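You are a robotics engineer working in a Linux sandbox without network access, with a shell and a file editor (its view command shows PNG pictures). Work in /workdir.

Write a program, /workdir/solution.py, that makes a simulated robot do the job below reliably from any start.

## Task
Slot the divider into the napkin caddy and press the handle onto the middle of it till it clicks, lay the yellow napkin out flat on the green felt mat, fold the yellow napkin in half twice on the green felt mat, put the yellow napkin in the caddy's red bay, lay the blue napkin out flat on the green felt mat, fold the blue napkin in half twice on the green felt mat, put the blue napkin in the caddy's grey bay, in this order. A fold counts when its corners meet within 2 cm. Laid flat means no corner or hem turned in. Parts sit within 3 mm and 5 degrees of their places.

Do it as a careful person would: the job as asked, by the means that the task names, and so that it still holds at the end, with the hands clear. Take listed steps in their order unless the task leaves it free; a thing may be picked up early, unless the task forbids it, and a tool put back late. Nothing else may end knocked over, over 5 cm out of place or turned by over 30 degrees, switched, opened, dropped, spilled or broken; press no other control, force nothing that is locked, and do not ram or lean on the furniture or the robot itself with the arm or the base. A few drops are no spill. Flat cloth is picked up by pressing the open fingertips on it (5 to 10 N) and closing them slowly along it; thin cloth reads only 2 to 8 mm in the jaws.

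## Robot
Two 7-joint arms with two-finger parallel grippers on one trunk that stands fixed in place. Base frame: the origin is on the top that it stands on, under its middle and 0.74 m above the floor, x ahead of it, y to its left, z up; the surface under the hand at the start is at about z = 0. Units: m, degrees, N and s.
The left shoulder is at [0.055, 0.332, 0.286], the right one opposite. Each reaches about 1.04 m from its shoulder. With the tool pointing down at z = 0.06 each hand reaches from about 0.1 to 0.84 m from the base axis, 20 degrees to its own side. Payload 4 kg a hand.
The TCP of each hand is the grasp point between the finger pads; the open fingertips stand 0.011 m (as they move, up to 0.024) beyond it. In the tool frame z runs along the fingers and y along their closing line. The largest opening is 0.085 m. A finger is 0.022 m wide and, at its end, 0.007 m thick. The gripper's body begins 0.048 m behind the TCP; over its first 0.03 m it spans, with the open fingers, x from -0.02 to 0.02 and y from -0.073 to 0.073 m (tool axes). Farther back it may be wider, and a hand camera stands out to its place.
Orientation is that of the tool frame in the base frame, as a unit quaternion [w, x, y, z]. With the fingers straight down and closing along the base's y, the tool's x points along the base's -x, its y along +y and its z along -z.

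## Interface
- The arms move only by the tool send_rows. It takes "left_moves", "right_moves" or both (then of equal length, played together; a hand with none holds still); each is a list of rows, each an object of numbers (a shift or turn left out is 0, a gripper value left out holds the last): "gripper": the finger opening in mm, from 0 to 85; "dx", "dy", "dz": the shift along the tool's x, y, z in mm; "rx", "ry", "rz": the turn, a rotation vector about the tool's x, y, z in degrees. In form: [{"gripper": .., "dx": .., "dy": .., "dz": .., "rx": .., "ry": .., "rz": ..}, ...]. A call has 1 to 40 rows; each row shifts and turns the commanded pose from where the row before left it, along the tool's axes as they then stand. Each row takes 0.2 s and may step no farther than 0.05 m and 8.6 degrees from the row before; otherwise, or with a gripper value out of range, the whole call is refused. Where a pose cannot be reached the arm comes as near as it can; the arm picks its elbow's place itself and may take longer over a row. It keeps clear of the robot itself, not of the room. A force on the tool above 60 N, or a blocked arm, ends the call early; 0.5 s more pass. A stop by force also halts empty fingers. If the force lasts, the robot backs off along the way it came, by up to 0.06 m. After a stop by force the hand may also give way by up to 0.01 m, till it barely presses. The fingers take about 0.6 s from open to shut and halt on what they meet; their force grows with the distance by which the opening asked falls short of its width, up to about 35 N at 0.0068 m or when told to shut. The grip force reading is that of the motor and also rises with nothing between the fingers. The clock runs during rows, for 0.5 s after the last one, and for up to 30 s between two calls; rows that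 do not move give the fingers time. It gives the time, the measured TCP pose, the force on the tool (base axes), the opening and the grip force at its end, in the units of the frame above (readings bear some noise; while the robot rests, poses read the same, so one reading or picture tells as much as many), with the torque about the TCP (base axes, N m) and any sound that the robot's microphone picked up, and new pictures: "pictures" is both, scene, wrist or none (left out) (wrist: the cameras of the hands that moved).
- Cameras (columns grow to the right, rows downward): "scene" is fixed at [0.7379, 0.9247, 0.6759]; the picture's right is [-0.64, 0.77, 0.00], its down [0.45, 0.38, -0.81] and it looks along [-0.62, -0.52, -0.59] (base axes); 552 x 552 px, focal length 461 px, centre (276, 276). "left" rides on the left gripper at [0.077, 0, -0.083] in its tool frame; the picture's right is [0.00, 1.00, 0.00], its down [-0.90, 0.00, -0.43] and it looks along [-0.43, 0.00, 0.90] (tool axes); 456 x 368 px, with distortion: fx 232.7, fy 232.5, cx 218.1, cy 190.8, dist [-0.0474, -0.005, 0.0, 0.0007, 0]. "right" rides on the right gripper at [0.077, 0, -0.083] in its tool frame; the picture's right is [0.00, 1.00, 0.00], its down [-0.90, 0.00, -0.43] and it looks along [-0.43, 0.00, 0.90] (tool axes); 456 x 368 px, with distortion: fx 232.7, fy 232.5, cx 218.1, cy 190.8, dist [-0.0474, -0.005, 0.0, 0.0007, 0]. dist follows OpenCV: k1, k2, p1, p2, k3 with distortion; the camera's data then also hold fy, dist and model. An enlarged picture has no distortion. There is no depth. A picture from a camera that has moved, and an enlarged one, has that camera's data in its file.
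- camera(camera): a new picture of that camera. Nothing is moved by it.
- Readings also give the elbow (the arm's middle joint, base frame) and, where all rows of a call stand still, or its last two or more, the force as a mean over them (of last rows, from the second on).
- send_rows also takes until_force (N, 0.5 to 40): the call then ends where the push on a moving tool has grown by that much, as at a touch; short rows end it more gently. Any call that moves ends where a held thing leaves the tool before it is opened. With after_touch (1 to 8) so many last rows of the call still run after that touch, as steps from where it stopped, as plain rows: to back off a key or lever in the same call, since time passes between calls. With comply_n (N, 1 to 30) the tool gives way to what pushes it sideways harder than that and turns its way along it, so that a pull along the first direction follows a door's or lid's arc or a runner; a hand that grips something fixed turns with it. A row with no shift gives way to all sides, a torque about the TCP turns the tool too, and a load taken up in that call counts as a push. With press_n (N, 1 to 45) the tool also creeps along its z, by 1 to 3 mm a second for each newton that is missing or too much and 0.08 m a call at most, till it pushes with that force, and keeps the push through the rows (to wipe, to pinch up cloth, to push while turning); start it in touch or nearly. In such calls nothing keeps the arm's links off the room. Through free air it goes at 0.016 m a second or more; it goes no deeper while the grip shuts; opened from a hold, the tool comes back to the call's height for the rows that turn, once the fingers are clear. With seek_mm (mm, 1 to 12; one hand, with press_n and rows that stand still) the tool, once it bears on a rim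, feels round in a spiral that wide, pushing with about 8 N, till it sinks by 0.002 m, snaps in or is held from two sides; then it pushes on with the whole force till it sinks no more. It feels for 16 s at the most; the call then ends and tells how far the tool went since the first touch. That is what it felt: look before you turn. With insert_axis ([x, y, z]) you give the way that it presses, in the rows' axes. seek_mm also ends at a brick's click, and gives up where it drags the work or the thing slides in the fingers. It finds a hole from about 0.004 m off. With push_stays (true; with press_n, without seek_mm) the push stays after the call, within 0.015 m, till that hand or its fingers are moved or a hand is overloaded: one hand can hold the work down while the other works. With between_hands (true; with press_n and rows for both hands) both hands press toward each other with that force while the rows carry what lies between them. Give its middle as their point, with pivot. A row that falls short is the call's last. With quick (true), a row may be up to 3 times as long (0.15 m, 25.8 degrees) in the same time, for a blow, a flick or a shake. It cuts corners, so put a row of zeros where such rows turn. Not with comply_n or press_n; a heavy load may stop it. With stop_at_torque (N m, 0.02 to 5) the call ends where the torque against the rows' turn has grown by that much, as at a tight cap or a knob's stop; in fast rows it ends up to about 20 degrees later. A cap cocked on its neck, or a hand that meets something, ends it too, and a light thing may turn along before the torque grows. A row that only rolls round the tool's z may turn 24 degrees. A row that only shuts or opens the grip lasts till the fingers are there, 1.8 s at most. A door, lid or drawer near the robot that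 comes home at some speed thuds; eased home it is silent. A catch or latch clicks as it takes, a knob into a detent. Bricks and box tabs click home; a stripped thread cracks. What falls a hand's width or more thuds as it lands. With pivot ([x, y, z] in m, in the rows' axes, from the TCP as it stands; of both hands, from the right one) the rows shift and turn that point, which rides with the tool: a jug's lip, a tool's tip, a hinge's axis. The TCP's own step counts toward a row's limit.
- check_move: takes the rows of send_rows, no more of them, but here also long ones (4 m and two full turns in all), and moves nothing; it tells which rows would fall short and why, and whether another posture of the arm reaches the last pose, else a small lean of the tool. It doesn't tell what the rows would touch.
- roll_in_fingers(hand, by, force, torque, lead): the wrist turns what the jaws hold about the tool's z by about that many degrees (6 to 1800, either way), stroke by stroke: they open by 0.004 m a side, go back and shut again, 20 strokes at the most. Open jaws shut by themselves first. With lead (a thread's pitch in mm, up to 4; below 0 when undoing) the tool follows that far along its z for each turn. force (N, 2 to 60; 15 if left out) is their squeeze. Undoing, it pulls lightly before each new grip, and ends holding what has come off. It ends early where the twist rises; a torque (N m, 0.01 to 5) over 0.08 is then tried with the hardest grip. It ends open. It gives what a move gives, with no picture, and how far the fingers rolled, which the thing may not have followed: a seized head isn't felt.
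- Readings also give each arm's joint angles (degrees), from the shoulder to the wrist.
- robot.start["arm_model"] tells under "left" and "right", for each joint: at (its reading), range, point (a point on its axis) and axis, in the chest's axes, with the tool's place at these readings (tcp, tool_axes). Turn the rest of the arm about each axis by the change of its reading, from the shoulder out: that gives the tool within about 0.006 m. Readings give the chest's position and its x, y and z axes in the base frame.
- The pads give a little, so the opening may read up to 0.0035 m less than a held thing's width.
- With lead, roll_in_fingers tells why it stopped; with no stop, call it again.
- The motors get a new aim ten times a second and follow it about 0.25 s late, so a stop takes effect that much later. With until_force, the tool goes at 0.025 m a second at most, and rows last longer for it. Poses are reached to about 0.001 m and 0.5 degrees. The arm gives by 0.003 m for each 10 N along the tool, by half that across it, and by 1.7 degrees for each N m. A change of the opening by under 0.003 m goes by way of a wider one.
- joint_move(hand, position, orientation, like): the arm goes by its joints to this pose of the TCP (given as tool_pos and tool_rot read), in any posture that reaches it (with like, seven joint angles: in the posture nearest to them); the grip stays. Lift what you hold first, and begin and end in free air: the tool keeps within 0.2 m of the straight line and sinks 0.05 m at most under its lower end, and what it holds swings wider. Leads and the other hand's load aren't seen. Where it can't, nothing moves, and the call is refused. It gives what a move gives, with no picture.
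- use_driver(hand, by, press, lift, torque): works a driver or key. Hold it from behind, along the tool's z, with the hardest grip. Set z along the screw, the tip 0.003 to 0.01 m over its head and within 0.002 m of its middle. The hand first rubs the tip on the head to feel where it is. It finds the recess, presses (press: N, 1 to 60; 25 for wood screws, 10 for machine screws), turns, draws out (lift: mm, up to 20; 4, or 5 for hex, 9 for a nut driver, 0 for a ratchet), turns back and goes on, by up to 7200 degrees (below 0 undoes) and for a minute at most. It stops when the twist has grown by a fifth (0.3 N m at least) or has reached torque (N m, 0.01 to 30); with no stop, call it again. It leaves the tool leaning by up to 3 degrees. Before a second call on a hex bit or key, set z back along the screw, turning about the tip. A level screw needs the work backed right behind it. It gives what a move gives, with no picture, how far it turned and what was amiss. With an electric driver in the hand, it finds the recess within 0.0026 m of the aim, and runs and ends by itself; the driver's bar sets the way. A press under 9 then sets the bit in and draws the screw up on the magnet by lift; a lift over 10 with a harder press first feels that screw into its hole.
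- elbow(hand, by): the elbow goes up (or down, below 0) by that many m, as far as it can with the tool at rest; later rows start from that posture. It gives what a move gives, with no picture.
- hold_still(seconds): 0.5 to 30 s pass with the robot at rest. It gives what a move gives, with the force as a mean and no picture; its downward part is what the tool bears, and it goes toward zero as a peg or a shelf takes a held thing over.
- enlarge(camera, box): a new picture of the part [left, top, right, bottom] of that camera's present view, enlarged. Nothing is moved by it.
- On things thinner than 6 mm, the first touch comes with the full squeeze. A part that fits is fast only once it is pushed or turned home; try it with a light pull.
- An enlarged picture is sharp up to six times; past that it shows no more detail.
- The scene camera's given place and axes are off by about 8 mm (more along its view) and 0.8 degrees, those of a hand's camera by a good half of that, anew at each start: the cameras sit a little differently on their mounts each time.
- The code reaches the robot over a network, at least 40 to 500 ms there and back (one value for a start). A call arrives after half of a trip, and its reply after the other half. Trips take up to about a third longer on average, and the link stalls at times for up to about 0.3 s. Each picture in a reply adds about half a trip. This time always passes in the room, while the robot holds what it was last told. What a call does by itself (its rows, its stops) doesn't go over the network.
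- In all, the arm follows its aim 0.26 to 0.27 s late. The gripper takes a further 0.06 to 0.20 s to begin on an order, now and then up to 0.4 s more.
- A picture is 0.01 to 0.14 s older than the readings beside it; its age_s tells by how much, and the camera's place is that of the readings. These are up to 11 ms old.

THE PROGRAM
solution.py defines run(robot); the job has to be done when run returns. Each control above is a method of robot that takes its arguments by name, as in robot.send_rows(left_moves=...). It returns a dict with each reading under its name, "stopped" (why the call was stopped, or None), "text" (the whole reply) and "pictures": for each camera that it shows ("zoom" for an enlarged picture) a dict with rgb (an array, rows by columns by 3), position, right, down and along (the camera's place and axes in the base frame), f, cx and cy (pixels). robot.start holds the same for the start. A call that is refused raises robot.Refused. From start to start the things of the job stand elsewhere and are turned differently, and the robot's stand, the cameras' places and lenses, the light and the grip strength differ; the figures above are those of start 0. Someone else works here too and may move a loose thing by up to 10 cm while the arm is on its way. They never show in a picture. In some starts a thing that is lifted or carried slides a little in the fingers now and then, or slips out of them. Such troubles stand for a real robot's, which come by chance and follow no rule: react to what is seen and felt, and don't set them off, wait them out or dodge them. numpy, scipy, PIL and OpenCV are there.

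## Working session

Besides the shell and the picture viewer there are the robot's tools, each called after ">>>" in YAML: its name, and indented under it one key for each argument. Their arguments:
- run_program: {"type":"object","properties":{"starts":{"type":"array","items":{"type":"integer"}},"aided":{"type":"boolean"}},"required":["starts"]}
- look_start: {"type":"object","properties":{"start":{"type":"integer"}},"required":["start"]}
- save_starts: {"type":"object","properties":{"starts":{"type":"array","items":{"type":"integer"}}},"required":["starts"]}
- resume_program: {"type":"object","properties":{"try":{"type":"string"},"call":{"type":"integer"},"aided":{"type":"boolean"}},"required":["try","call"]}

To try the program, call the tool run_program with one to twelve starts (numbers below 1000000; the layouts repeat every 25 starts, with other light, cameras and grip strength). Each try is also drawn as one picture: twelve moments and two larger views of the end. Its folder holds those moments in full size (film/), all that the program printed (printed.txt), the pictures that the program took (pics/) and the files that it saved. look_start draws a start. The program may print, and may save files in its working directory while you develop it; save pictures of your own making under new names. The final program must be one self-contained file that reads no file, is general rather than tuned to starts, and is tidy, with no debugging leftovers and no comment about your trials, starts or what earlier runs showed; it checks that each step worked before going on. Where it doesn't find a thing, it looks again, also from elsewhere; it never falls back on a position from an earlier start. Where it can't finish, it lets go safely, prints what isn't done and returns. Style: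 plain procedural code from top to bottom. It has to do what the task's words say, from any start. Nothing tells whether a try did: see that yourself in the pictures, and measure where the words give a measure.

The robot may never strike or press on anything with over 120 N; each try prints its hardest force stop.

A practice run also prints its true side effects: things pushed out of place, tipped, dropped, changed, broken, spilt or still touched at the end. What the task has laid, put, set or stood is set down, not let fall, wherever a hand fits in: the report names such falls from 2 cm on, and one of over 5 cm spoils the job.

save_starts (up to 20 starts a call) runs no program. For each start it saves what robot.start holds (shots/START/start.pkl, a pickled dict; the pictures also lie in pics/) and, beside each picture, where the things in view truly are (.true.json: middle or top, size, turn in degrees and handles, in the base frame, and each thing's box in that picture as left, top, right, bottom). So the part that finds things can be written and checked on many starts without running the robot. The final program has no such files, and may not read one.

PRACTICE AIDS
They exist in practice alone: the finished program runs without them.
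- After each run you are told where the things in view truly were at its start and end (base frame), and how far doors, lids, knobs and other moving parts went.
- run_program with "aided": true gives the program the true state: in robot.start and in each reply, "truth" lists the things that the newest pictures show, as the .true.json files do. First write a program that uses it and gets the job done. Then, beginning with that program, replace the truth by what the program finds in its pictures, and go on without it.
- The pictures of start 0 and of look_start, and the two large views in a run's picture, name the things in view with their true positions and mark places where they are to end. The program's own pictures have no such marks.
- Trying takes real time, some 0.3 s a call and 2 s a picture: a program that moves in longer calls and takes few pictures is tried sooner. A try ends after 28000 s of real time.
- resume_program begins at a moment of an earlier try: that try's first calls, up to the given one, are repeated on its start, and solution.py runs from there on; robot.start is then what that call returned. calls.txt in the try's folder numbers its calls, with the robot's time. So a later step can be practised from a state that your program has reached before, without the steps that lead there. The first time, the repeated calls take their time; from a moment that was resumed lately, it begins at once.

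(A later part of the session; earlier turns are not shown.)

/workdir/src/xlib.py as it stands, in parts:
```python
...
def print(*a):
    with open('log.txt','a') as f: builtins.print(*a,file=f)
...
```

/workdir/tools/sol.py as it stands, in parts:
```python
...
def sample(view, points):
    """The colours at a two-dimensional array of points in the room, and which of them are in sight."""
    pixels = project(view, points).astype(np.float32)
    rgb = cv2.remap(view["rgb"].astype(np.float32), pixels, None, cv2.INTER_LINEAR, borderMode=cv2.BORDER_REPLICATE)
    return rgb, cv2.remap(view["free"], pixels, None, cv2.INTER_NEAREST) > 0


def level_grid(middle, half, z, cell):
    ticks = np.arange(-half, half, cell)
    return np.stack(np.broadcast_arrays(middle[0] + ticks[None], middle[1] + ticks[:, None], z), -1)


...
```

```bash
cd /workdir && cat src/90_dev.py exp/e2.py tools/build.py tools/mont.py; ls runs
```

```text
# ---------------------------------------------------------------- DEV
import pickle, os, time, traceback, sys
np.set_printoptions(precision=4, suppress=True, linewidth=220)
DEV = {"n": 0, "calls": 0, "truth": {}, "t0": time.time()}
def dev_log(*a):
    if DEV.get("offline"):
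        if DEV["offline"] > 1: print(*a)
        return
    with open("log.txt", "a") as f: print("[%d %.0fs]" % (DEV["calls"], STATE["reply"]["t"]), *[round(float(x), 4) if isinstance(x, (float, np.floating)) else x for x in a], file=f)
def dev_view(view):
    DEV["n"] += 1
    view["id"] = "%03d_%s_%s" % (DEV["calls"], view["camera"], sys._getframe(2).f_code.co_name)
    view["truth"] = dict(DEV["truth"]); view["mat"] = STATE.get("mat"); view["caddy"] = STATE.get("caddy")
    os.makedirs("v", exist_ok=True)
    pickle.dump(view, open("v/%s.pkl" % view["id"], "wb"))
def dev_img(name, rgb):
    if DEV.get("offline"): DEV["img"] = rgb; return
    os.makedirs("d", exist_ok=True)
    cv2.imwrite("d/%03d_%s.png" % (DEV["calls"], name), np.clip(rgb, 0, 255).astype(np.uint8)[:, :, ::-1])
def dev_snap(name, p, half=0.2, camera="scene"):
    p = np.r_[p, 0][:3]
    v = close_up(camera, [p + half * np.array(d) for d in np.r_[np.eye(3), -np.eye(3)]])
    im = v["rgb"].copy()
    for n, t in DEV["truth"].items():
        if n.endswith("napkin"):
            for i, u in enumerate(project(v, t["own_corners"]).astype(int)):
                cv2.circle(im, tuple(map(int, u)), 3, (255, 0, 0), 1); cv2.putText(im, str(i), (int(u[0]) + 4, int(u[1]) - 4), 0, 0.45, (255, 0, 0))
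    dev_img(name, im)
def dev_truth(name, tag=""):
    t = DEV["truth"].get(name)
    if t:
        dev_log("TRUTH", tag, name, *[t[k] for k in ("own_corners", "lies_open", "top_z", "centre", "yaw", "tilt") if k in t])
    return t
def dev_mark(tag):
    dev_log("MARK", tag, "real", round(time.time() - DEV["t0"]))
    pickle.dump({k: v for k, v in STATE.items() if k != "robot"}, open("state_%03d.pkl" % DEV["calls"], "wb"))
class DevRobot:
    def __init__(self, robot):
        self.r = robot; self.start = robot.start; self.Refused = robot.Refused
        DEV["truth"].update({t["name"]: t for t in robot.start.get("truth", [])})
    def __getattr__(self, name):
        def call(**kw):
            r = getattr(self.r, name)(**kw); DEV["calls"] += 1
            DEV["truth"].update({t["name"]: t for t in r.get("truth", [])})
            if "t" in r:
                hs = [h for h in HANDS if h + "_moves" in kw or kw.get("hand") == h]
                st = [f.name for f in traceback.extract_stack()[:-1] if f.filename.endswith("solution.py") and f.name not in ("send", "play", "run")]
                extra = {k: r[k] for k in r if not k.startswith(("left_", "right_", "chest", "stopped")) and "allow" not in k and k not in ("text", "t", "truth", "pictures")}
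                with open("calls.log", "a") as f:
                    print(DEV["calls"], r["t"], ">".join(st[-3:]), [len(v) for k, v in kw.items() if k.endswith("moves")][:1], {k: v for k, v in kw.items() if not k.endswith("moves")} or "",
                          *["%s %s w%.1f F%s" % (h[0].upper(), r[h + "_tool_pos"], 1000 * r[h + "_grip_width"], r.get(h + "_mean force", r[h + "_contact_force"])) for h in hs], (r["stopped"] or "")[:110], extra or "", file=f)
            return r
        return call
def dev_resume(robot):
    """Restore the state that was saved at the moment this run resumes from."""
    import glob
    if robot.start.get("t", 1) == 0: return False
    for f in sorted(glob.glob("/workdir/runs/*/state_*.pkl"), reverse=True):
        s = pickle.load(open(f, "rb"))
        if abs(s["reply"]["t"] - robot.start["t"]) < 0.35 and all(np.allclose(s["reply"][h + "_tool_pos"], robot.start[h + "_tool_pos"], atol=0.002) for h in HANDS):
            STATE.update(s); STATE.update(robot=robot, reply=robot.start); DEV["calls"] = int(f[-7:-4]); dev_log("RESUMED", f); return True
    raise SystemExit("no state")
def dev_napkin(name, nap, colour, picks=(), tips=None, truth=None):
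    im = np.clip(nap["rgb"] * 1.4, 0, 255).astype(np.uint8).copy()
    px = lambda p: tuple(int(v) for v in cell_of(nap, np.asarray(p)[:2]))
    for p in nap["outline"][::4]: im[px(p)[::-1]] = (255, 255, 255)
    for t in tips if tips is not None else tips_of(nap):
        cv2.circle(im, px(t["at"]), 2, (0, 255, 255), 1)
        cv2.putText(im, "%d" % (100 * t["score"] if "score" in t else t["angle"]), px(t["at"] - 0.018 * t["inward"] + [-0.008, 0.004]), 0, 0.38, (0, 255, 255))
    t = (truth or DEV["truth"]).get(colour + " napkin")
    for i, c in enumerate(t["own_corners"] if t else []):
        cv2.circle(im, px(c), 4, (255, 0, 0), 1); cv2.putText(im, str(i), px(np.array(c) + [0.005, -0.003, 0]), 0, 0.45, (255, 0, 0))
    for p in picks: cv2.drawMarker(im, px(p), (255, 0, 255), cv2.MARKER_TILTED_CROSS, 8, 2)
    c = np.clip(cell_of(nap, (nap["outline"].min(0) + nap["outline"].max(0)) / 2), 200, max(200, len(im) - 200))
    dev_img(name, im[c[1] - 200:c[1] + 200, c[0] - 200:c[0] + 200])
def run(robot):
    robot=DevRobot(robot);begin(robot);survey();dev_mark('surveyed')
    STATE['obstacles']=[(np.array(DEV['truth']['napkin caddy']['centre']),np.eye(3),np.array([0.19,0.11,0.03]))]
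    colour='yellow' if int(robot.start['right_tool_pos'][2]*1e4)%2 else 'blue'
    N=colour+' napkin'
    nap=look_at_napkin(colour,DEV['truth'][N]['centre'])
    tips=[t for t in tips_of(nap) if t['at'][0]>0.1]
    t=max(tips,key=lambda t:t['sharp']);p=t['at']+0.018*t['inward']
    dev_napkin('top',nap,colour,[p]);drag_onto_mat(p,t['inward'])
    near=(STATE['mat'][0]+0.07,0.34)
    for it in range(5):
        nap=look_at_napkin(colour,near);T=dev_truth(N);C=np.array(T['own_corners'])[:,:2];dev_log('area',nap['area'])
        tips=tips_of(nap);dev_mark('look')
        if T['lies_open']>0.96 or it==4: dev_napkin('top',nap,colour);break
        for t in tips:
            d=np.linalg.norm(C-t['at'],axis=1);t['id']=int(d.argmin()) if d.min()<0.012 else None
        P=[]
        for i,a in enumerate(tips):
            for b in tips[:i]:
                d=np.linalg.norm(a['at']-b['at'])
                if d<0.1: continue
                n=(a['id'] is not None)+(b['id'] is not None)
                P.append((n+(n==2 and (a['id']-b['id'])%2==1)+d*3,a,b))
        for sc,a,b in sorted(P,key=lambda p:-p[0]):
            pa,pb=a['at']+0.02*a['inward'],b['at']+0.02*b['inward']
            plan=plan_pair(pa,pb,np.array([0.38,0.35]))
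            dev_log('plan',sc,a['id'],b['id'],plan and (plan[0],plan[1]['left'][0],plan[1]['right'][0]))
            if plan: break
        dev_napkin('top',nap,colour,[pa,pb]);W=plan[1]
        travel({h:W[h][1] for h in HANDS},grip=PINCH_MM)
        pinch({h:W[h][0] for h in HANDS})
        move({h:W[h][1:] for h in HANDS},step=0.03)
        span=stretch();dev_truth(N,'hang')
        y=STATE['mat'][1]-0.035
        lay_down(STATE['mat'][0]-0.055 if span<0.28 else STATE['mat'][0]-0.02,y,0.25 if span<0.28 else 0.21)
        near=(STATE['mat'][0]+0.06,y)
import sys,glob,re
# build.py dev [main file] | final
parts=sorted(glob.glob('/workdir/src/[1-8]*.py'))
s=''.join(open(p).read() for p in parts)
if sys.argv[1]=='final':
    s=''.join(l for l in s.splitlines(True) if not l.rstrip().endswith('# DEV')).rstrip()+'\n'
else:
    s+=open('/workdir/src/90_dev.py').read()
    open('/workdir/tools/sol.py','w').write(s)
    if len(sys.argv)>2: s+=open(sys.argv[2]).read()
compile(s,'s','exec')
if sys.argv[1]!='lib': open('/workdir/solution.py','w').write(s)
import sys,glob
from PIL import Image,ImageDraw
# usage: mont.py out cols width files...
out,cols,wd=sys.argv[1],int(sys.argv[2]),int(sys.argv[3])
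fs=sys.argv[4:]
ims=[Image.open(f).convert('RGB') for f in fs]
ims=[i.resize((wd,int(i.height*wd/i.width)),Image.LANCZOS) for i in ims]
rows=[ims[i:i+cols] for i in range(0,len(ims),cols)]
hs=[max(i.height for i in r) for r in rows]
W=Image.new('RGB',(wd*min(cols,len(ims)),sum(hs)))
for k,(i,f) in enumerate(zip(ims,fs)):
    ImageDraw.Draw(i).text((2,2),(f.split('/')[1][:3]+' ' if f.startswith('runs') else '')+f.split('/')[-1][:-4],fill=(255,0,255))
    W.paste(i,(wd*(k%cols),sum(hs[:k//cols])))
W.save('/workdir/view/'+out+'.png')
002_start1
004_start2
005_start2
006_start2
007_start21
007_start8
007_start9
008_start8
009_start8
010_start8
011_start21
011_start8
011_start9
012_start1
012_start11
012_start2
012_start21
012_start7
012_start9
```

View /workdir/view/a.png

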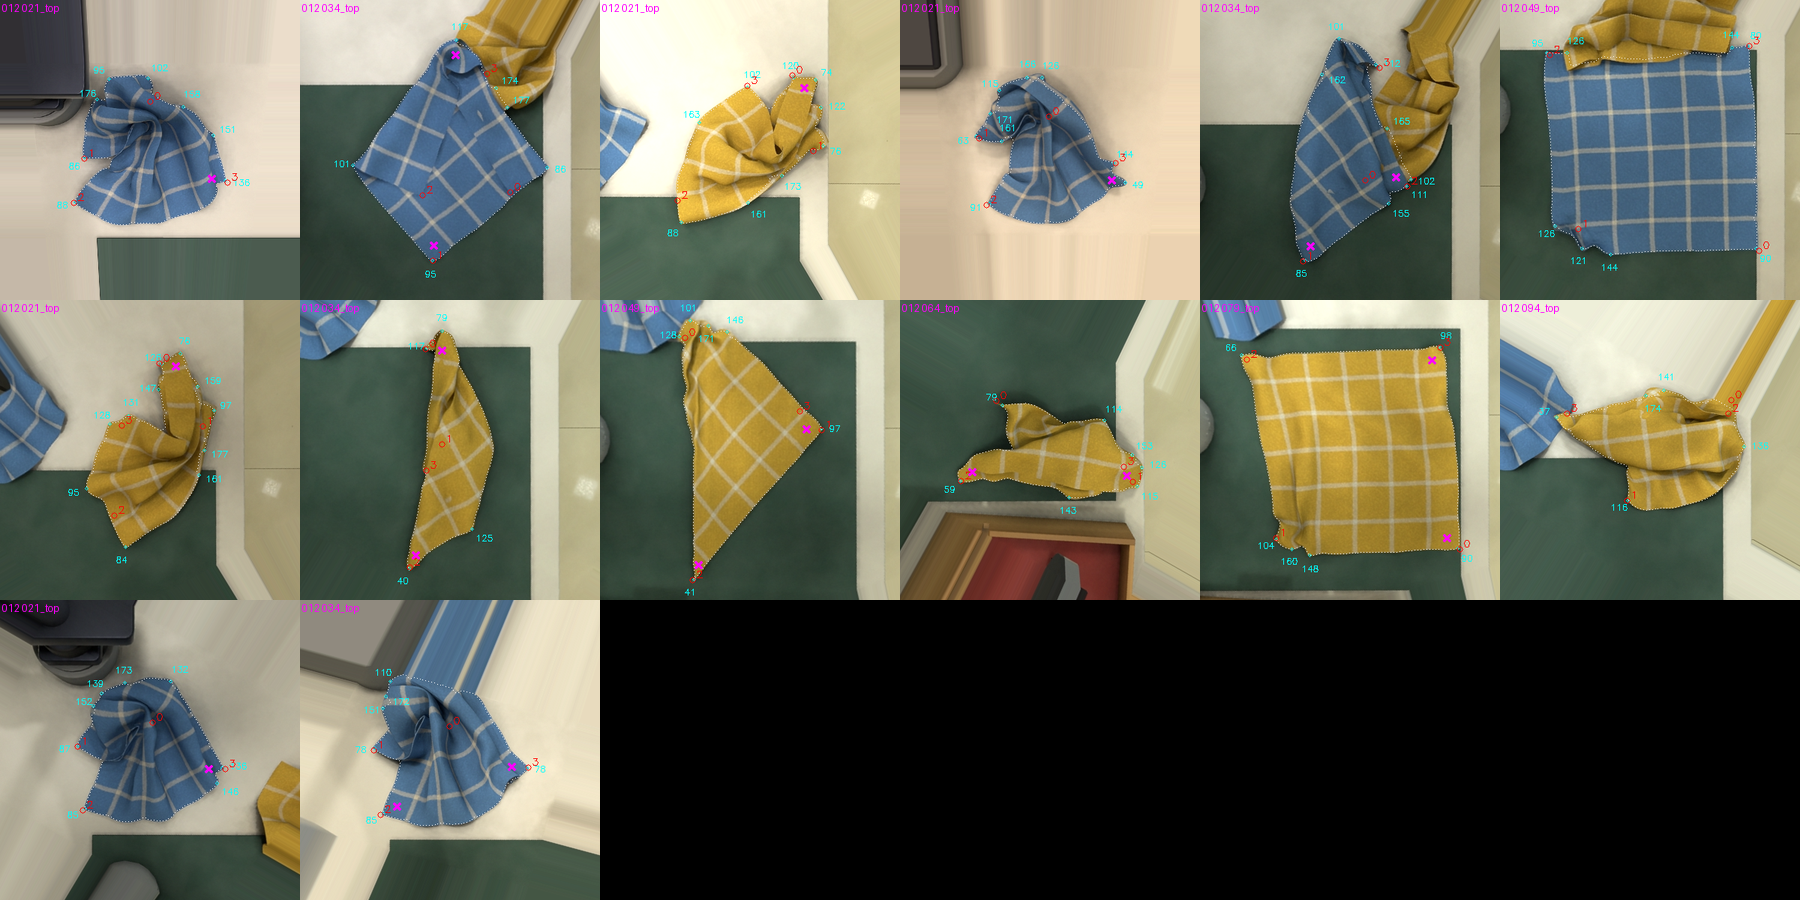

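View /workdir/start0/pics/000_scene.png

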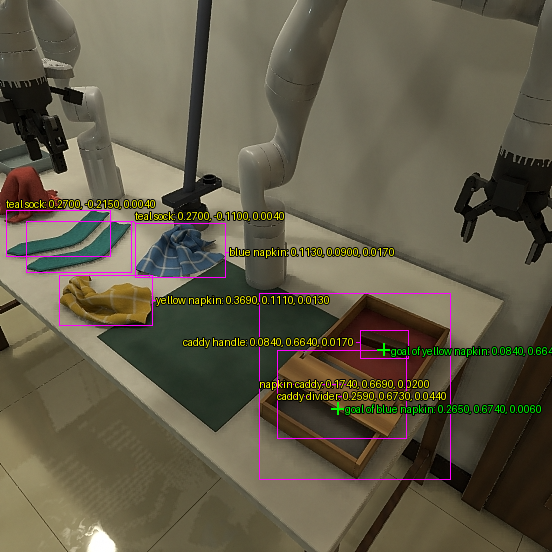

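```bash
cd /workdir && for s in 2 1 11 9; do echo == $s; tail -n 7 runs/012_start$s/calls.log | cut -c1-330; done; python3 -c "
import json
d=json.load(open('shots/21/pics/000_scene.true.json'))
for t in (d if isinstance(d,list) else d.get('things',d)):
    print(json.dumps(t)[:900])
"; ls shots/21 shots/21/pics
```

```text
== 2
7 20.3 survey>travel [19]  L [0.1992, 0.7193, 0.2432] w85.3 F[0.03, 0.02, 0.3] R [0.266, 0.3176, 0.2034] w85.1 F[0.0, -0.22, 0.04]  
9 25.0 survey>travel [19]  L [0.2661, 0.4499, 0.3647] w85.3 F[-0.1, -0.04, -0.1] R [0.3194, -0.0201, 0.2433] w85.1 F[-0.18, -0.09, -0.05]  
11 28.5 survey>travel [13]  L [0.3202, 0.5125, 0.1843] w85.3 F[-0.03, 0.31, 0.05] R [0.3197, -0.0201, 0.2441] w85.1 F[-0.37, -0.37, 0.16]  
13 32.5 survey>travel [15]  L [0.2866, 0.4062, 0.3088] w85.3 F[-0.35, 0.03, 0.19] R [0.3197, -0.0201, 0.244] w85.1 F[-0.05, 0.09, -0.22]  
15 37.6 survey>travel [21]  L [0.3943, 0.4403, 0.1742] w85.3 F[0.04, 0.01, 0.02] R [0.3197, -0.0201, 0.244] w85.1 F[0.1, -0.14, -0.02]  
17 41.2 survey>travel [13]  L [0.3199, 0.4578, 0.3271] w85.3 F[-0.01, 0.16, -0.17] R [0.3197, -0.0201, 0.2441] w85.1 F[-0.07, 0.05, 0.26]  
19 47.2 look_at_napkin>travel [28]  L [0.2931, 0.6017, 0.2865] w85.3 F[0.9, 0.1, -0.2] R [0.3293, 0.0374, 0.2541] w85.1 F[0.3, -1.2, 0.1]  {'left hand out of reach, approached as far as the arm can': 'row 14 (row 14: joint 1 at its end (1 is at the shoulder); short by 0.01 m and 4.0 degrees)'}
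== 1
28 69.5 drag_onto_mat>move [15]  R [0.3148, 0.5016, 0.3571] w1.3 F[-0.09, -0.1, -0.07]  
29 74.2 drag_onto_mat>move [20]  R [0.3193, 0.1748, 0.0328] w1.3 F[-0.21, 0.67, 0.54]  
30 75.7 drag_onto_mat>let_go>set_grip [2]  R [0.3193, 0.1749, 0.0329] w34.4 F[-0.01, 0.12, 0.73]  
31 77.5 let_go>shift>move [6]  R [0.3195, 0.1756, 0.1043] w34.6 F[-0.4, -0.8, 0.2]  
32 81.2 look_at_napkin>travel [15]  L [0.2891, 0.3914, 0.3632] w85.4 F[0.22, 0.03, 0.03] R [0.3197, -0.0185, 0.2436] w85.0 F[0.11, -0.33, 0.22]  
35 88.0 travel [26]  L [0.287, 0.4158, 0.1037] w30.5 F[-0.16, 0.09, -0.29] R [0.3169, 0.1608, 0.1039] w30.2 F[0.08, -0.06, 0.0]  
36 89.6 pinch>move [8]  L [0.2877, 0.4159, 0.0553] w30.5 F[0.2, -1.0, -0.3] R [0.3169, 0.1612, 0.0405] w30.2 F[-1.0, 0.5, -0.6]  {'left hand out of reach, approached as far as the arm can': 'row 5 (row 5: joint 1 at its end (1 is at the shoulder); short by 0.011 m and 0.0 degrees)'}
== 11
19 57.9 look_at_napkin>travel [28]  L [0.1998, 0.7203, 0.2434] w85.2 F[0.09, 0.03, 0.16] R [0.3039, 0.1293, 0.2641] w85.2 F[-0.17, 0.24, 0.21]  
22 64.0 drag_onto_mat>travel [18]  L [0.1998, 0.7203, 0.2434] w29.5 F[-0.06, -0.07, 0.25] R [0.391, 0.1026, 0.125] w30.3 F[0.03, -0.05, 0.11]  
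23 66.8 drag_onto_mat>pinch>move [9]  R [0.3903, 0.1034, 0.0399] w30.3 F[-0.22, -0.01, -0.45]  
24 68.8 drag_onto_mat>pinch [4] {'press_n': 6} R [0.3904, 0.1038, 0.0303] w30.3 F[0.12, 0.11, -0.07]  
25 76.8 drag_onto_mat>pinch [9] {'press_n': 6} R [0.3908, 0.1041, 0.0265] w1.2 F[-0.33, -0.15, 6.12]  
26 79.2 drag_onto_mat>shift>move [7]  R [0.3906, 0.1046, 0.1736] w1.2 F[0.7, -0.8, 0.2]  
27 82.9 drag_onto_mat>travel [19]  R [0.3193, 0.2013, 0.3007] w0.1 F[-0.2, 0.2, 0.3] stopped in row 14 (right hand): the held thing left the tool; the commanded pose is now the measured one 
== 9
31 78.0 let_go>shift>move [6]  R [0.2701, 0.1748, 0.1036] w34.8 F[-0.1, 0.1, -0.2]  
32 81.8 look_at_napkin>travel [16]  L [0.254, 0.3964, 0.3626] w85.2 F[-0.35, -0.13, -0.08] R [0.3206, -0.0198, 0.2442] w85.1 F[-0.43, -0.26, -0.07]  
35 88.8 travel [27]  L [0.1889, 0.1503, 0.0977] w29.6 F[-0.25, -0.17, -0.15] R [0.0302, 0.2027, 0.0986] w29.5 F[-0.16, -0.39, 0.22]  
36 91.0 pinch>move [8]  L [0.1875, 0.1508, 0.0382] w29.6 F[0.06, 0.01, -0.17] R [0.03, 0.2032, 0.0386] w29.5 F[0.08, -0.17, -0.1]  
37 92.5 pinch [4] {'press_n': 6} L [0.1822, 0.1527, 0.0314] w29.6 F[0.18, 0.13, -0.1] R [0.0266, 0.2065, 0.0301] w29.5 F[0.15, 0.18, -0.3]  
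38 100.3 pinch [9] {'press_n': 6} L [0.1763, 0.1553, 0.0271] w5.9 F[0.77, 0.25, 7.01] R [0.0227, 0.21, 0.0276] w5.6 F[-0.32, -0.93, 6.6]  
39 101.5 move [26]  L [0.1804, 0.1532, 0.0459] w0.2 F[-0.4, -0.4, -0.1] R [0.0269, 0.2104, 0.0484] w1.6 F[1.1, 0.4, 2.2] stopped in row 4 (left hand): the held thing left the tool; the commanded pose is now the measured one 
{"name": "napkin caddy", "centre": [0.238, 0.724, 0.02], "size": [0.19, 0.37, 0.04], "yaw": 91.0, "tilt": 0, "foot_top_z": [0.0, 0.04], "box": [362, 247, 530, 382]}
{"name": "caddy divider", "centre": [0.153, 0.722, 0.044], "size": [0.214, 0.007, 0.07], "yaw": 91.0, "tilt": 90, "foot_top_z": [0.04, 0.047], "box": [368, 259, 471, 288]}
{"name": "caddy handle", "centre": [0.328, 0.725, 0.017], "size": [0.09, 0.022, 0.022], "yaw": 101.0, "tilt": 0, "foot_top_z": [0.006, 0.028], "box": [430, 322, 476, 347]}
{"name": "yellow napkin", "centre": [0.391, 0.218, 0.02], "corners": [[0.428, 0.145, 0.001], [0.354, 0.351, 0.015], [0.324, 0.317, 0.031], [0.394, 0.11, 0.007]], "top_z": 0.055, "own_corners": [[0.366, 0.123, 0.001], [0.416, 0.196, 0.001], [0.331, 0.312, 0.006], [0.36, 0.178, 0.001]], "lies_open": 0.26, "box": [131, 347, 268, 419]}
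{"name": "green felt mat", "top": [0.25, 0.425, 0.003], "size": [0.346, 0.366], "yaw": 90.0}
{"name": "caddy's red bay", "top": [0.328, 0.725, 0.006], "size": [0.176, 0.174], "yaw": 91.0}
{"name": "blue napkin", "centre": [0.153, 0.113, 0.017], "corners": [[0.258, 0.171, 0.028], [0.143, 0.229, 0.002], [0.067, 0.109, 0.014], [0.156, 0.031, 0.001]], "top_z": 0.053, "own_corners": [[0.162, 0.085, 0.004], [0.069, 0.114, 0.029], [0.079, 0.203, 0.001], [0.251, 0.147, 0.001]], "lies_open": 0.33, "box": [102, 283, 198, 346]}
{"name": "caddy's grey bay", "top": [0.147, 0.722, 0.006], "size": [0.176, 0.174], "yaw": 91.0}
{"name": "teal sock", "centre": [0.27, -0.06, 0.004], "corners": [[0.411, -0.096, 0.005], [0.398, -0.051, 0.006], [0.119, -0.072, 0.006], [0.147, -0.122, 0.007]], "top_z": 0.012, "own_corners": [[0.413, -0.092, 0.005], [0.276, 0.006, 0.005], [0.119, -0.072, 0.006], [0.147, -0.122, 0.007]], "lies_open": 1.0, "neck": [0.299, -0.064, 0.001], "box": [0, 312, 81, 430]}
{"name": "teal sock", "centre": [0.27, -0.165, 0.004], "corners": [[0.411, -0.201, 0.005], [0.398, -0.156, 0.006], [0.119, -0.177, 0.006], [0.147, -0.227, 0.007]], "top_z": 0.012, "own_corners": [[0.413, -0.197, 0.005], [0.276, -0.099, 0.005], [0.119, -0.177, 0.006], [0.147, -0.227, 0.007]], "lies_open": 1.0, "neck": [0.299, -0.169, 0.001], "box": [0, 317, 22, 391]}
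shots/21:
pics
start.pkl

shots/21/pics:
000_left.json
000_left.png
000_left.true.json
000_right.json
000_right.png
000_right.true.json
000_scene.json
000_scene.png
000_scene.true.json
```

```bash
cd /workdir && python3 -c "
import pickle
for n in (1,2):
    s=pickle.load(open(f'shots/{n}/start.pkl','rb'))
    for h in ('left','right'):
        m=s['arm_model'][h]
        print(n,h,m['at'],m['range'])
"; head -c 1500 runs/012_start2/calls.txt; ls runs/012_start2; sed -n 1,20p runs/012_start2/calls.txt | cut -c1-200 | tail -n 5
```

```text
1 left [-87.11, 5.03, 3.07, 95.49, -0.27, 79.49, -89.79] [[-175.0, 175.0], [-126.0, 126.0], [-175.0, 175.0], [2.0, 145.0], [-175.0, 175.0], [-117.0, 117.0], [-175.0, 175.0]]
1 right [52.07, 27.1, 1.46, 75.22, -0.76, 77.64, 129.32] [[-175.0, 175.0], [-126.0, 126.0], [-175.0, 175.0], [2.0, 145.0], [-175.0, 175.0], [-117.0, 117.0], [-175.0, 175.0]]
2 left [-80.42, 24.62, 13.83, 85.43, -6.06, 70.68, -84.95] [[-175.0, 175.0], [-126.0, 126.0], [-175.0, 175.0], [2.0, 145.0], [-175.0, 175.0], [-117.0, 117.0], [-175.0, 175.0]]
2 right [50.3, 37.99, 7.62, 58.11, -4.69, 84.15, 136.16] [[-175.0, 175.0], [-126.0, 126.0], [-175.0, 175.0], [2.0, 145.0], [-175.0, 175.0], [-117.0, 117.0], [-175.0, 175.0]]
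1 6.5 s send_rows
2 6.6 s camera
3 11.2 s send_rows
4 11.4 s camera
5 15.6 s send_rows
6 15.7 s camera
7 20.3 s send_rows
8 20.4 s camera
9 25.0 s send_rows
10 25.2 s camera
11 28.5 s send_rows
12 28.7 s camera
13 32.5 s send_rows
14 32.6 s camera
15 37.6 s send_rows
16 37.8 s camera
17 41.2 s send_rows
18 41.3 s camera
19 47.2 s send_rows
calls.log
calls.txt
film
film.png
log.txt
pics
printed.txt
solution.py
state_018.pkl
v
15 37.6 s send_rows
16 37.8 s camera
17 41.2 s send_rows
18 41.3 s camera
19 47.2 s send_rows
```

```bash
cd /workdir && python3 -c "
import pickle,glob
for f in sorted(glob.glob('runs/012*/state_*.pkl')):
    s=pickle.load(open(f,'rb'));r=s['reply']
    print(f,r['left_tool_pos'],r['left_joint angles'],r['right_joint angles'])
"
```

```text
runs/012_start1/state_018.pkl [0.3247, 0.4559, 0.3281] [-51.8, 3.3, -27.0, 99.9, 0.9, 82.6, -140.3] [66.6, 16.9, 21.9, 99.5, -7.1, 64.9, 17.4]
runs/012_start1/state_034.pkl [0.2891, 0.3914, 0.3632] [-94.9, -17.8, -44.5, 106.0, -22.4, 91.3, 112.9] [59.4, 17.0, 12.3, 98.8, -3.8, 65.0, 13.8]
runs/012_start11/state_018.pkl [0.2803, 0.4498, 0.3237] [-24.1, -1.0, -3.2, 105.5, 6.5, 84.4, -145.0] [70.5, 17.4, 27.3, 99.4, -8.6, 65.4, 19.5]
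runs/012_start2/state_018.pkl [0.3199, 0.4578, 0.3271] [-143.3, -36.2, -71.1, 99.7, -29.7, 96.9, -90.3] [73.3, 17.6, 30.8, 99.8, -9.7, 65.2, 20.2]
runs/012_start21/state_018.pkl [0.34, 0.4519, 0.3232] [-37.1, 7.8, -22.4, 96.9, 8.6, 85.6, -151.4] [68.3, 17.3, 24.3, 99.4, -7.9, 64.9, 18.5]
runs/012_start21/state_034.pkl [0.2903, 0.3924, 0.3629] [-91.3, -16.6, -42.9, 106.0, -21.4, 90.2, 110.6] [63.4, 17.0, 17.7, 99.1, -5.6, 64.8, 16.1]
runs/012_start21/state_049.pkl [0.2814, 0.4403, 0.3632] [-133.7, 22.5, -118.9, 103.6, 9.0, 84.2, 72.9] [57.5, 16.9, 10.1, 98.8, -3.5, 65.0, 13.6]
runs/012_start7/state_018.pkl [0.28, 0.4298, 0.327] [-136.0, -38.9, -59.2, 106.2, -28.4, 99.0, -84.4] [65.4, 16.8, 20.3, 99.3, -6.3, 64.9, 16.8]
runs/012_start7/state_034.pkl [0.2886, 0.3896, 0.3623] [-84.8, -15.8, -39.0, 106.5, -20.2, 89.1, 108.1] [61.7, 16.9, 15.4, 98.9, -4.7, 64.7, 15.0]
runs/012_start7/state_049.pkl [0.2951, 0.2829, 0.3639] [-39.0, -14.6, -46.8, 104.3, 0.2, 84.4, -82.0] [67.5, 17.4, 22.7, 99.0, -7.0, 65.0, 17.5]
runs/012_start7/state_064.pkl [0.2786, 0.3906, 0.3648] [-131.2, 24.8, -128.7, 106.7, 9.8, 84.0, 60.3] [73.6, 17.6, 30.7, 100.0, -9.5, 65.2, 20.1]
runs/012_start7/state_079.pkl [0.294, 0.2829, 0.3618] [-22.8, -11.9, -37.0, 105.1, 4.1, 84.0, -89.0] [77.8, 18.4, 36.9, 99.5, -11.7, 66.2, 22.3]
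runs/012_start7/state_094.pkl [0.2806, 0.3912, 0.3628] [-96.3, -19.3, -42.7, 107.0, -23.0, 92.3, 116.0] [82.0, 19.4, 43.0, 99.9, -14.2, 66.3, 24.9]
runs/012_start9/state_018.pkl [0.2758, 0.4666, 0.3228] [-27.8, -0.8, -3.5, 105.5, 7.0, 83.7, -141.8] [66.8, 16.9, 21.9, 99.5, -6.8, 64.7, 17.5]
runs/012_start9/state_034.pkl [0.254, 0.3964, 0.3626] [-57.3, -13.5, -16.1, 108.1, -13.5, 89.9, 117.3] [64.3, 17.1, 19.1, 99.0, -6.2, 65.1, 16.6]
```

```bash
cd /workdir && rm -f view/a.png && python3 tools/mont.py a 4 420 runs/012_start21/d/*hang.png runs/012_start21/d/*laid.png $(ls runs/012_start7/d/*hang.png runs/012_start7/d/*laid.png | sort | head -6); sed -n '/^5[0-9] /p;/^8[0-9] /p' runs/012_start7/calls.log | cut -c1-230; cat runs/012_start7/log.txt | grep MARK
```

```text
50 158.1 travel [20]  L [0.2255, 0.4965, 0.1026] w30.6 F[-0.16, 0.16, -0.3] R [0.3682, 0.3154, 0.1032] w30.2 F[0.22, 0.23, 0.14]  
51 160.7 pinch>move [8]  L [0.2254, 0.4982, 0.0413] w30.6 F[0.02, -0.04, -0.13] R [0.3691, 0.3161, 0.0416] w30.2 F[-0.31, -0.32, -0.14]  
52 162.4 pinch [4] {'press_n': 6} L [0.2219, 0.4996, 0.0335] w30.6 F[0.31, 0.36, -0.26] R [0.3661, 0.3194, 0.0312] w30.2 F[0.12, 0.23, -0.38]  
53 180.1 pinch [9] {'press_n': 6} L [0.2193, 0.4999, 0.0309] w4.4 F[-1.05, -1.45, 7.11] R [0.3664, 0.3223, 0.0302] w0.0 F[0.36, -0.81, 6.18]  
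54 184.8 move [19]  L [0.3789, 0.4721, 0.2936] w1.5 F[0.13, -0.35, -0.23] R [0.3754, 0.2224, 0.2883] w0.0 F[-0.12, 0.06, 0.16]  
55 191.0 stretch>move [26] {'until_force': 2.5} L [0.3817, 0.5418, 0.2935] w1.5 F[-0.21, -0.08, 0.03] R [0.3747, 0.1534, 0.2872] w0.0 F[-0.05, -0.28, 0.11]  
56 194.6 lay_down>move [13]  L [0.4907, 0.5315, 0.2525] w1.5 F[-0.35, -0.12, -0.28] R [0.4851, 0.1449, 0.2489] w0.0 F[0.05, -0.05, -0.02]  
58 199.7 lay_down>move [18]  L [0.2363, 0.525, 0.0351] w1.5 F[-0.03, 0.12, -0.1] R [0.2276, 0.1532, 0.0314] w0.0 F[0.08, 0.21, -0.18]  
80 267.7 travel [28]  L [0.4174, 0.4789, 0.1041] w30.1 F[-0.1, -0.22, -0.19] R [0.3964, 0.2408, 0.1041] w30.4 F[0.02, 0.12, 0.22]  
81 270.2 pinch>move [8]  L [0.4169, 0.4807, 0.0403] w30.1 F[-0.07, -0.07, 0.04] R [0.3966, 0.2429, 0.0383] w30.4 F[-0.35, 0.12, 0.33]  
82 271.9 pinch [4] {'press_n': 6} L [0.4167, 0.4806, 0.0302] w30.1 F[-0.07, -0.09, -0.09] R [0.3968, 0.2437, 0.0276] w30.4 F[0.12, -0.09, 0.31]  
83 276.1 pinch [9] {'press_n': 6} L [0.4172, 0.4808, 0.0281] w0.0 F[-1.12, -0.07, 6.31] R [0.3957, 0.2448, 0.0283] w2.0 F[-2.29, -0.32, 5.99]  
84 280.2 move [16]  L [0.3801, 0.4769, 0.2941] w0.0 F[-0.13, 0.13, -0.02] R [0.3759, 0.2185, 0.2904] w2.0 F[-0.29, 0.02, -0.11]  
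85 285.9 stretch>move [24] {'until_force': 2.5} L [0.3808, 0.5435, 0.2911] w0.0 F[-0.08, -0.16, 0.0] R [0.3734, 0.1517, 0.2885] w2.0 F[-0.31, -0.16, -0.33]  
86 289.5 lay_down>move [13]  L [0.4893, 0.5307, 0.2525] w0.0 F[-0.03, 0.07, 0.15] R [0.4841, 0.1417, 0.2511] w2.0 F[0.01, 0.15, -0.4]  
88 294.6 lay_down>move [18]  L [0.2278, 0.522, 0.0353] w0.0 F[-0.01, -0.23, 0.14] R [0.2298, 0.1511, 0.0337] w2.0 F[0.14, 0.1, 0.74]  
[18 46s] MARK surveyed real 51
[34 97s] MARK look real 164
[49 152s] MARK look real 368
[64 208s] MARK look real 535
[79 260s] MARK look real 711
[94 303s] MARK look real 837
```

View /workdir/view/a.png

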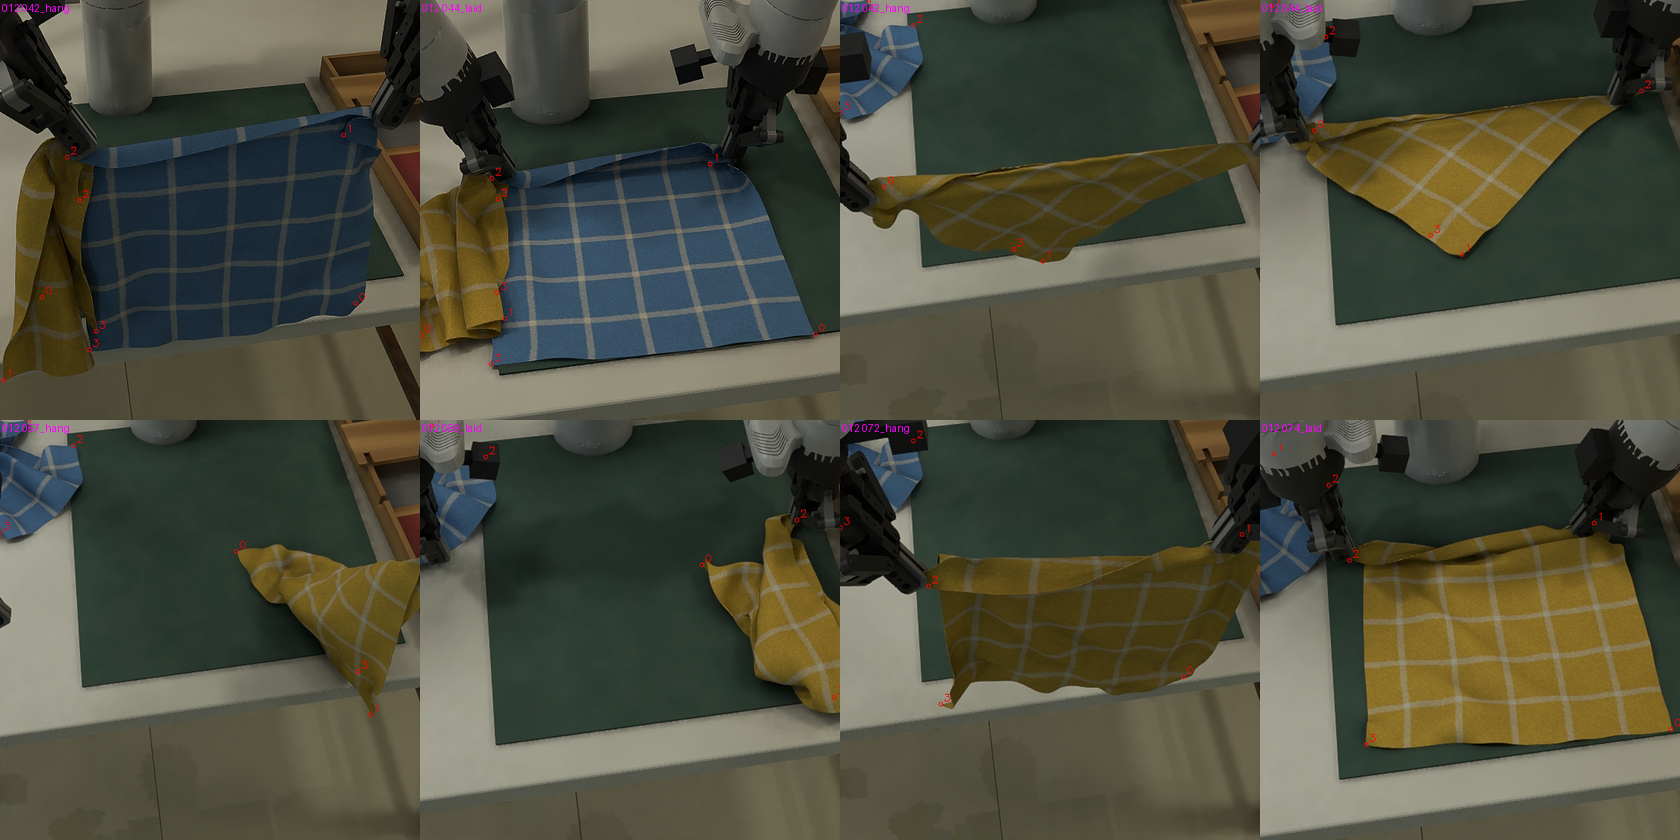

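```bash
cd /workdir && ls runs/012_start7/v | tail -n 8; cat > /tmp/c.py <<'E'
import sys,pickle,glob;sys.path.insert(0,'/workdir/tools')
from sol import *
ims=[]
for f,N in (('runs/012_start7/v/079*','yellow napkin'),('runs/012_start21/v/049*','blue napkin')):
    v=pickle.load(open(glob.glob(f)[0],'rb'));print(v['rgb'].shape,v['f'],v['truth'][N])
    for k in (1,2,0):
        c=v['truth'][N]['own_corners'][k]
        rgb,_=sample(v,level_grid(c,0.06,0.005,0.0003));ims.append(np.clip(rgb*1.5,0,255))
cv2.imwrite('view/a.png',np.vstack([np.hstack(ims[:3]),np.hstack(ims[3:])])[:,:,::-1])
E
python3 /tmp/c.py
```

```text
072_scene_dev_snap.pkl
074_scene_dev_snap.pkl
078_left_look_at_napkin.pkl
079_left_look_at_napkin.pkl
087_scene_dev_snap.pkl
089_scene_dev_snap.pkl
093_left_look_at_napkin.pkl
094_left_look_at_napkin.pkl
(373, 456, 3) [401.5 401.5] {'name': 'yellow napkin', 'centre': [0.294, 0.364, 0.006], 'corners': [[0.433, 0.494, 0.004], [0.199, 0.49, 0.006], [0.149, 0.241, 0.021], [0.407, 0.225, 0.004]], 'top_z': 0.021, 'own_corners': [[0.433, 0.494, 0.004], [0.188, 0.479, 0.01], [0.149, 0.241, 0.021], [0.407, 0.225, 0.004]], 'lies_open': 0.9}
(373, 456, 3) [358. 358.] {'name': 'blue napkin', 'centre': [0.295, 0.384, 0.004], 'corners': [[0.437, 0.517, 0.004], [0.171, 0.488, 0.017], [0.158, 0.256, 0.016], [0.424, 0.244, 0.004]], 'top_z': 0.033, 'own_corners': [[0.437, 0.517, 0.004], [0.196, 0.488, 0.033], [0.158, 0.256, 0.016], [0.424, 0.244, 0.004]], 'lies_open': 0.98}[ WARN:0@0.385] global loadsave.cpp:1063 imwrite_ Unsupported depth image for selected encoder is fallbacked to CV_8U.
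```

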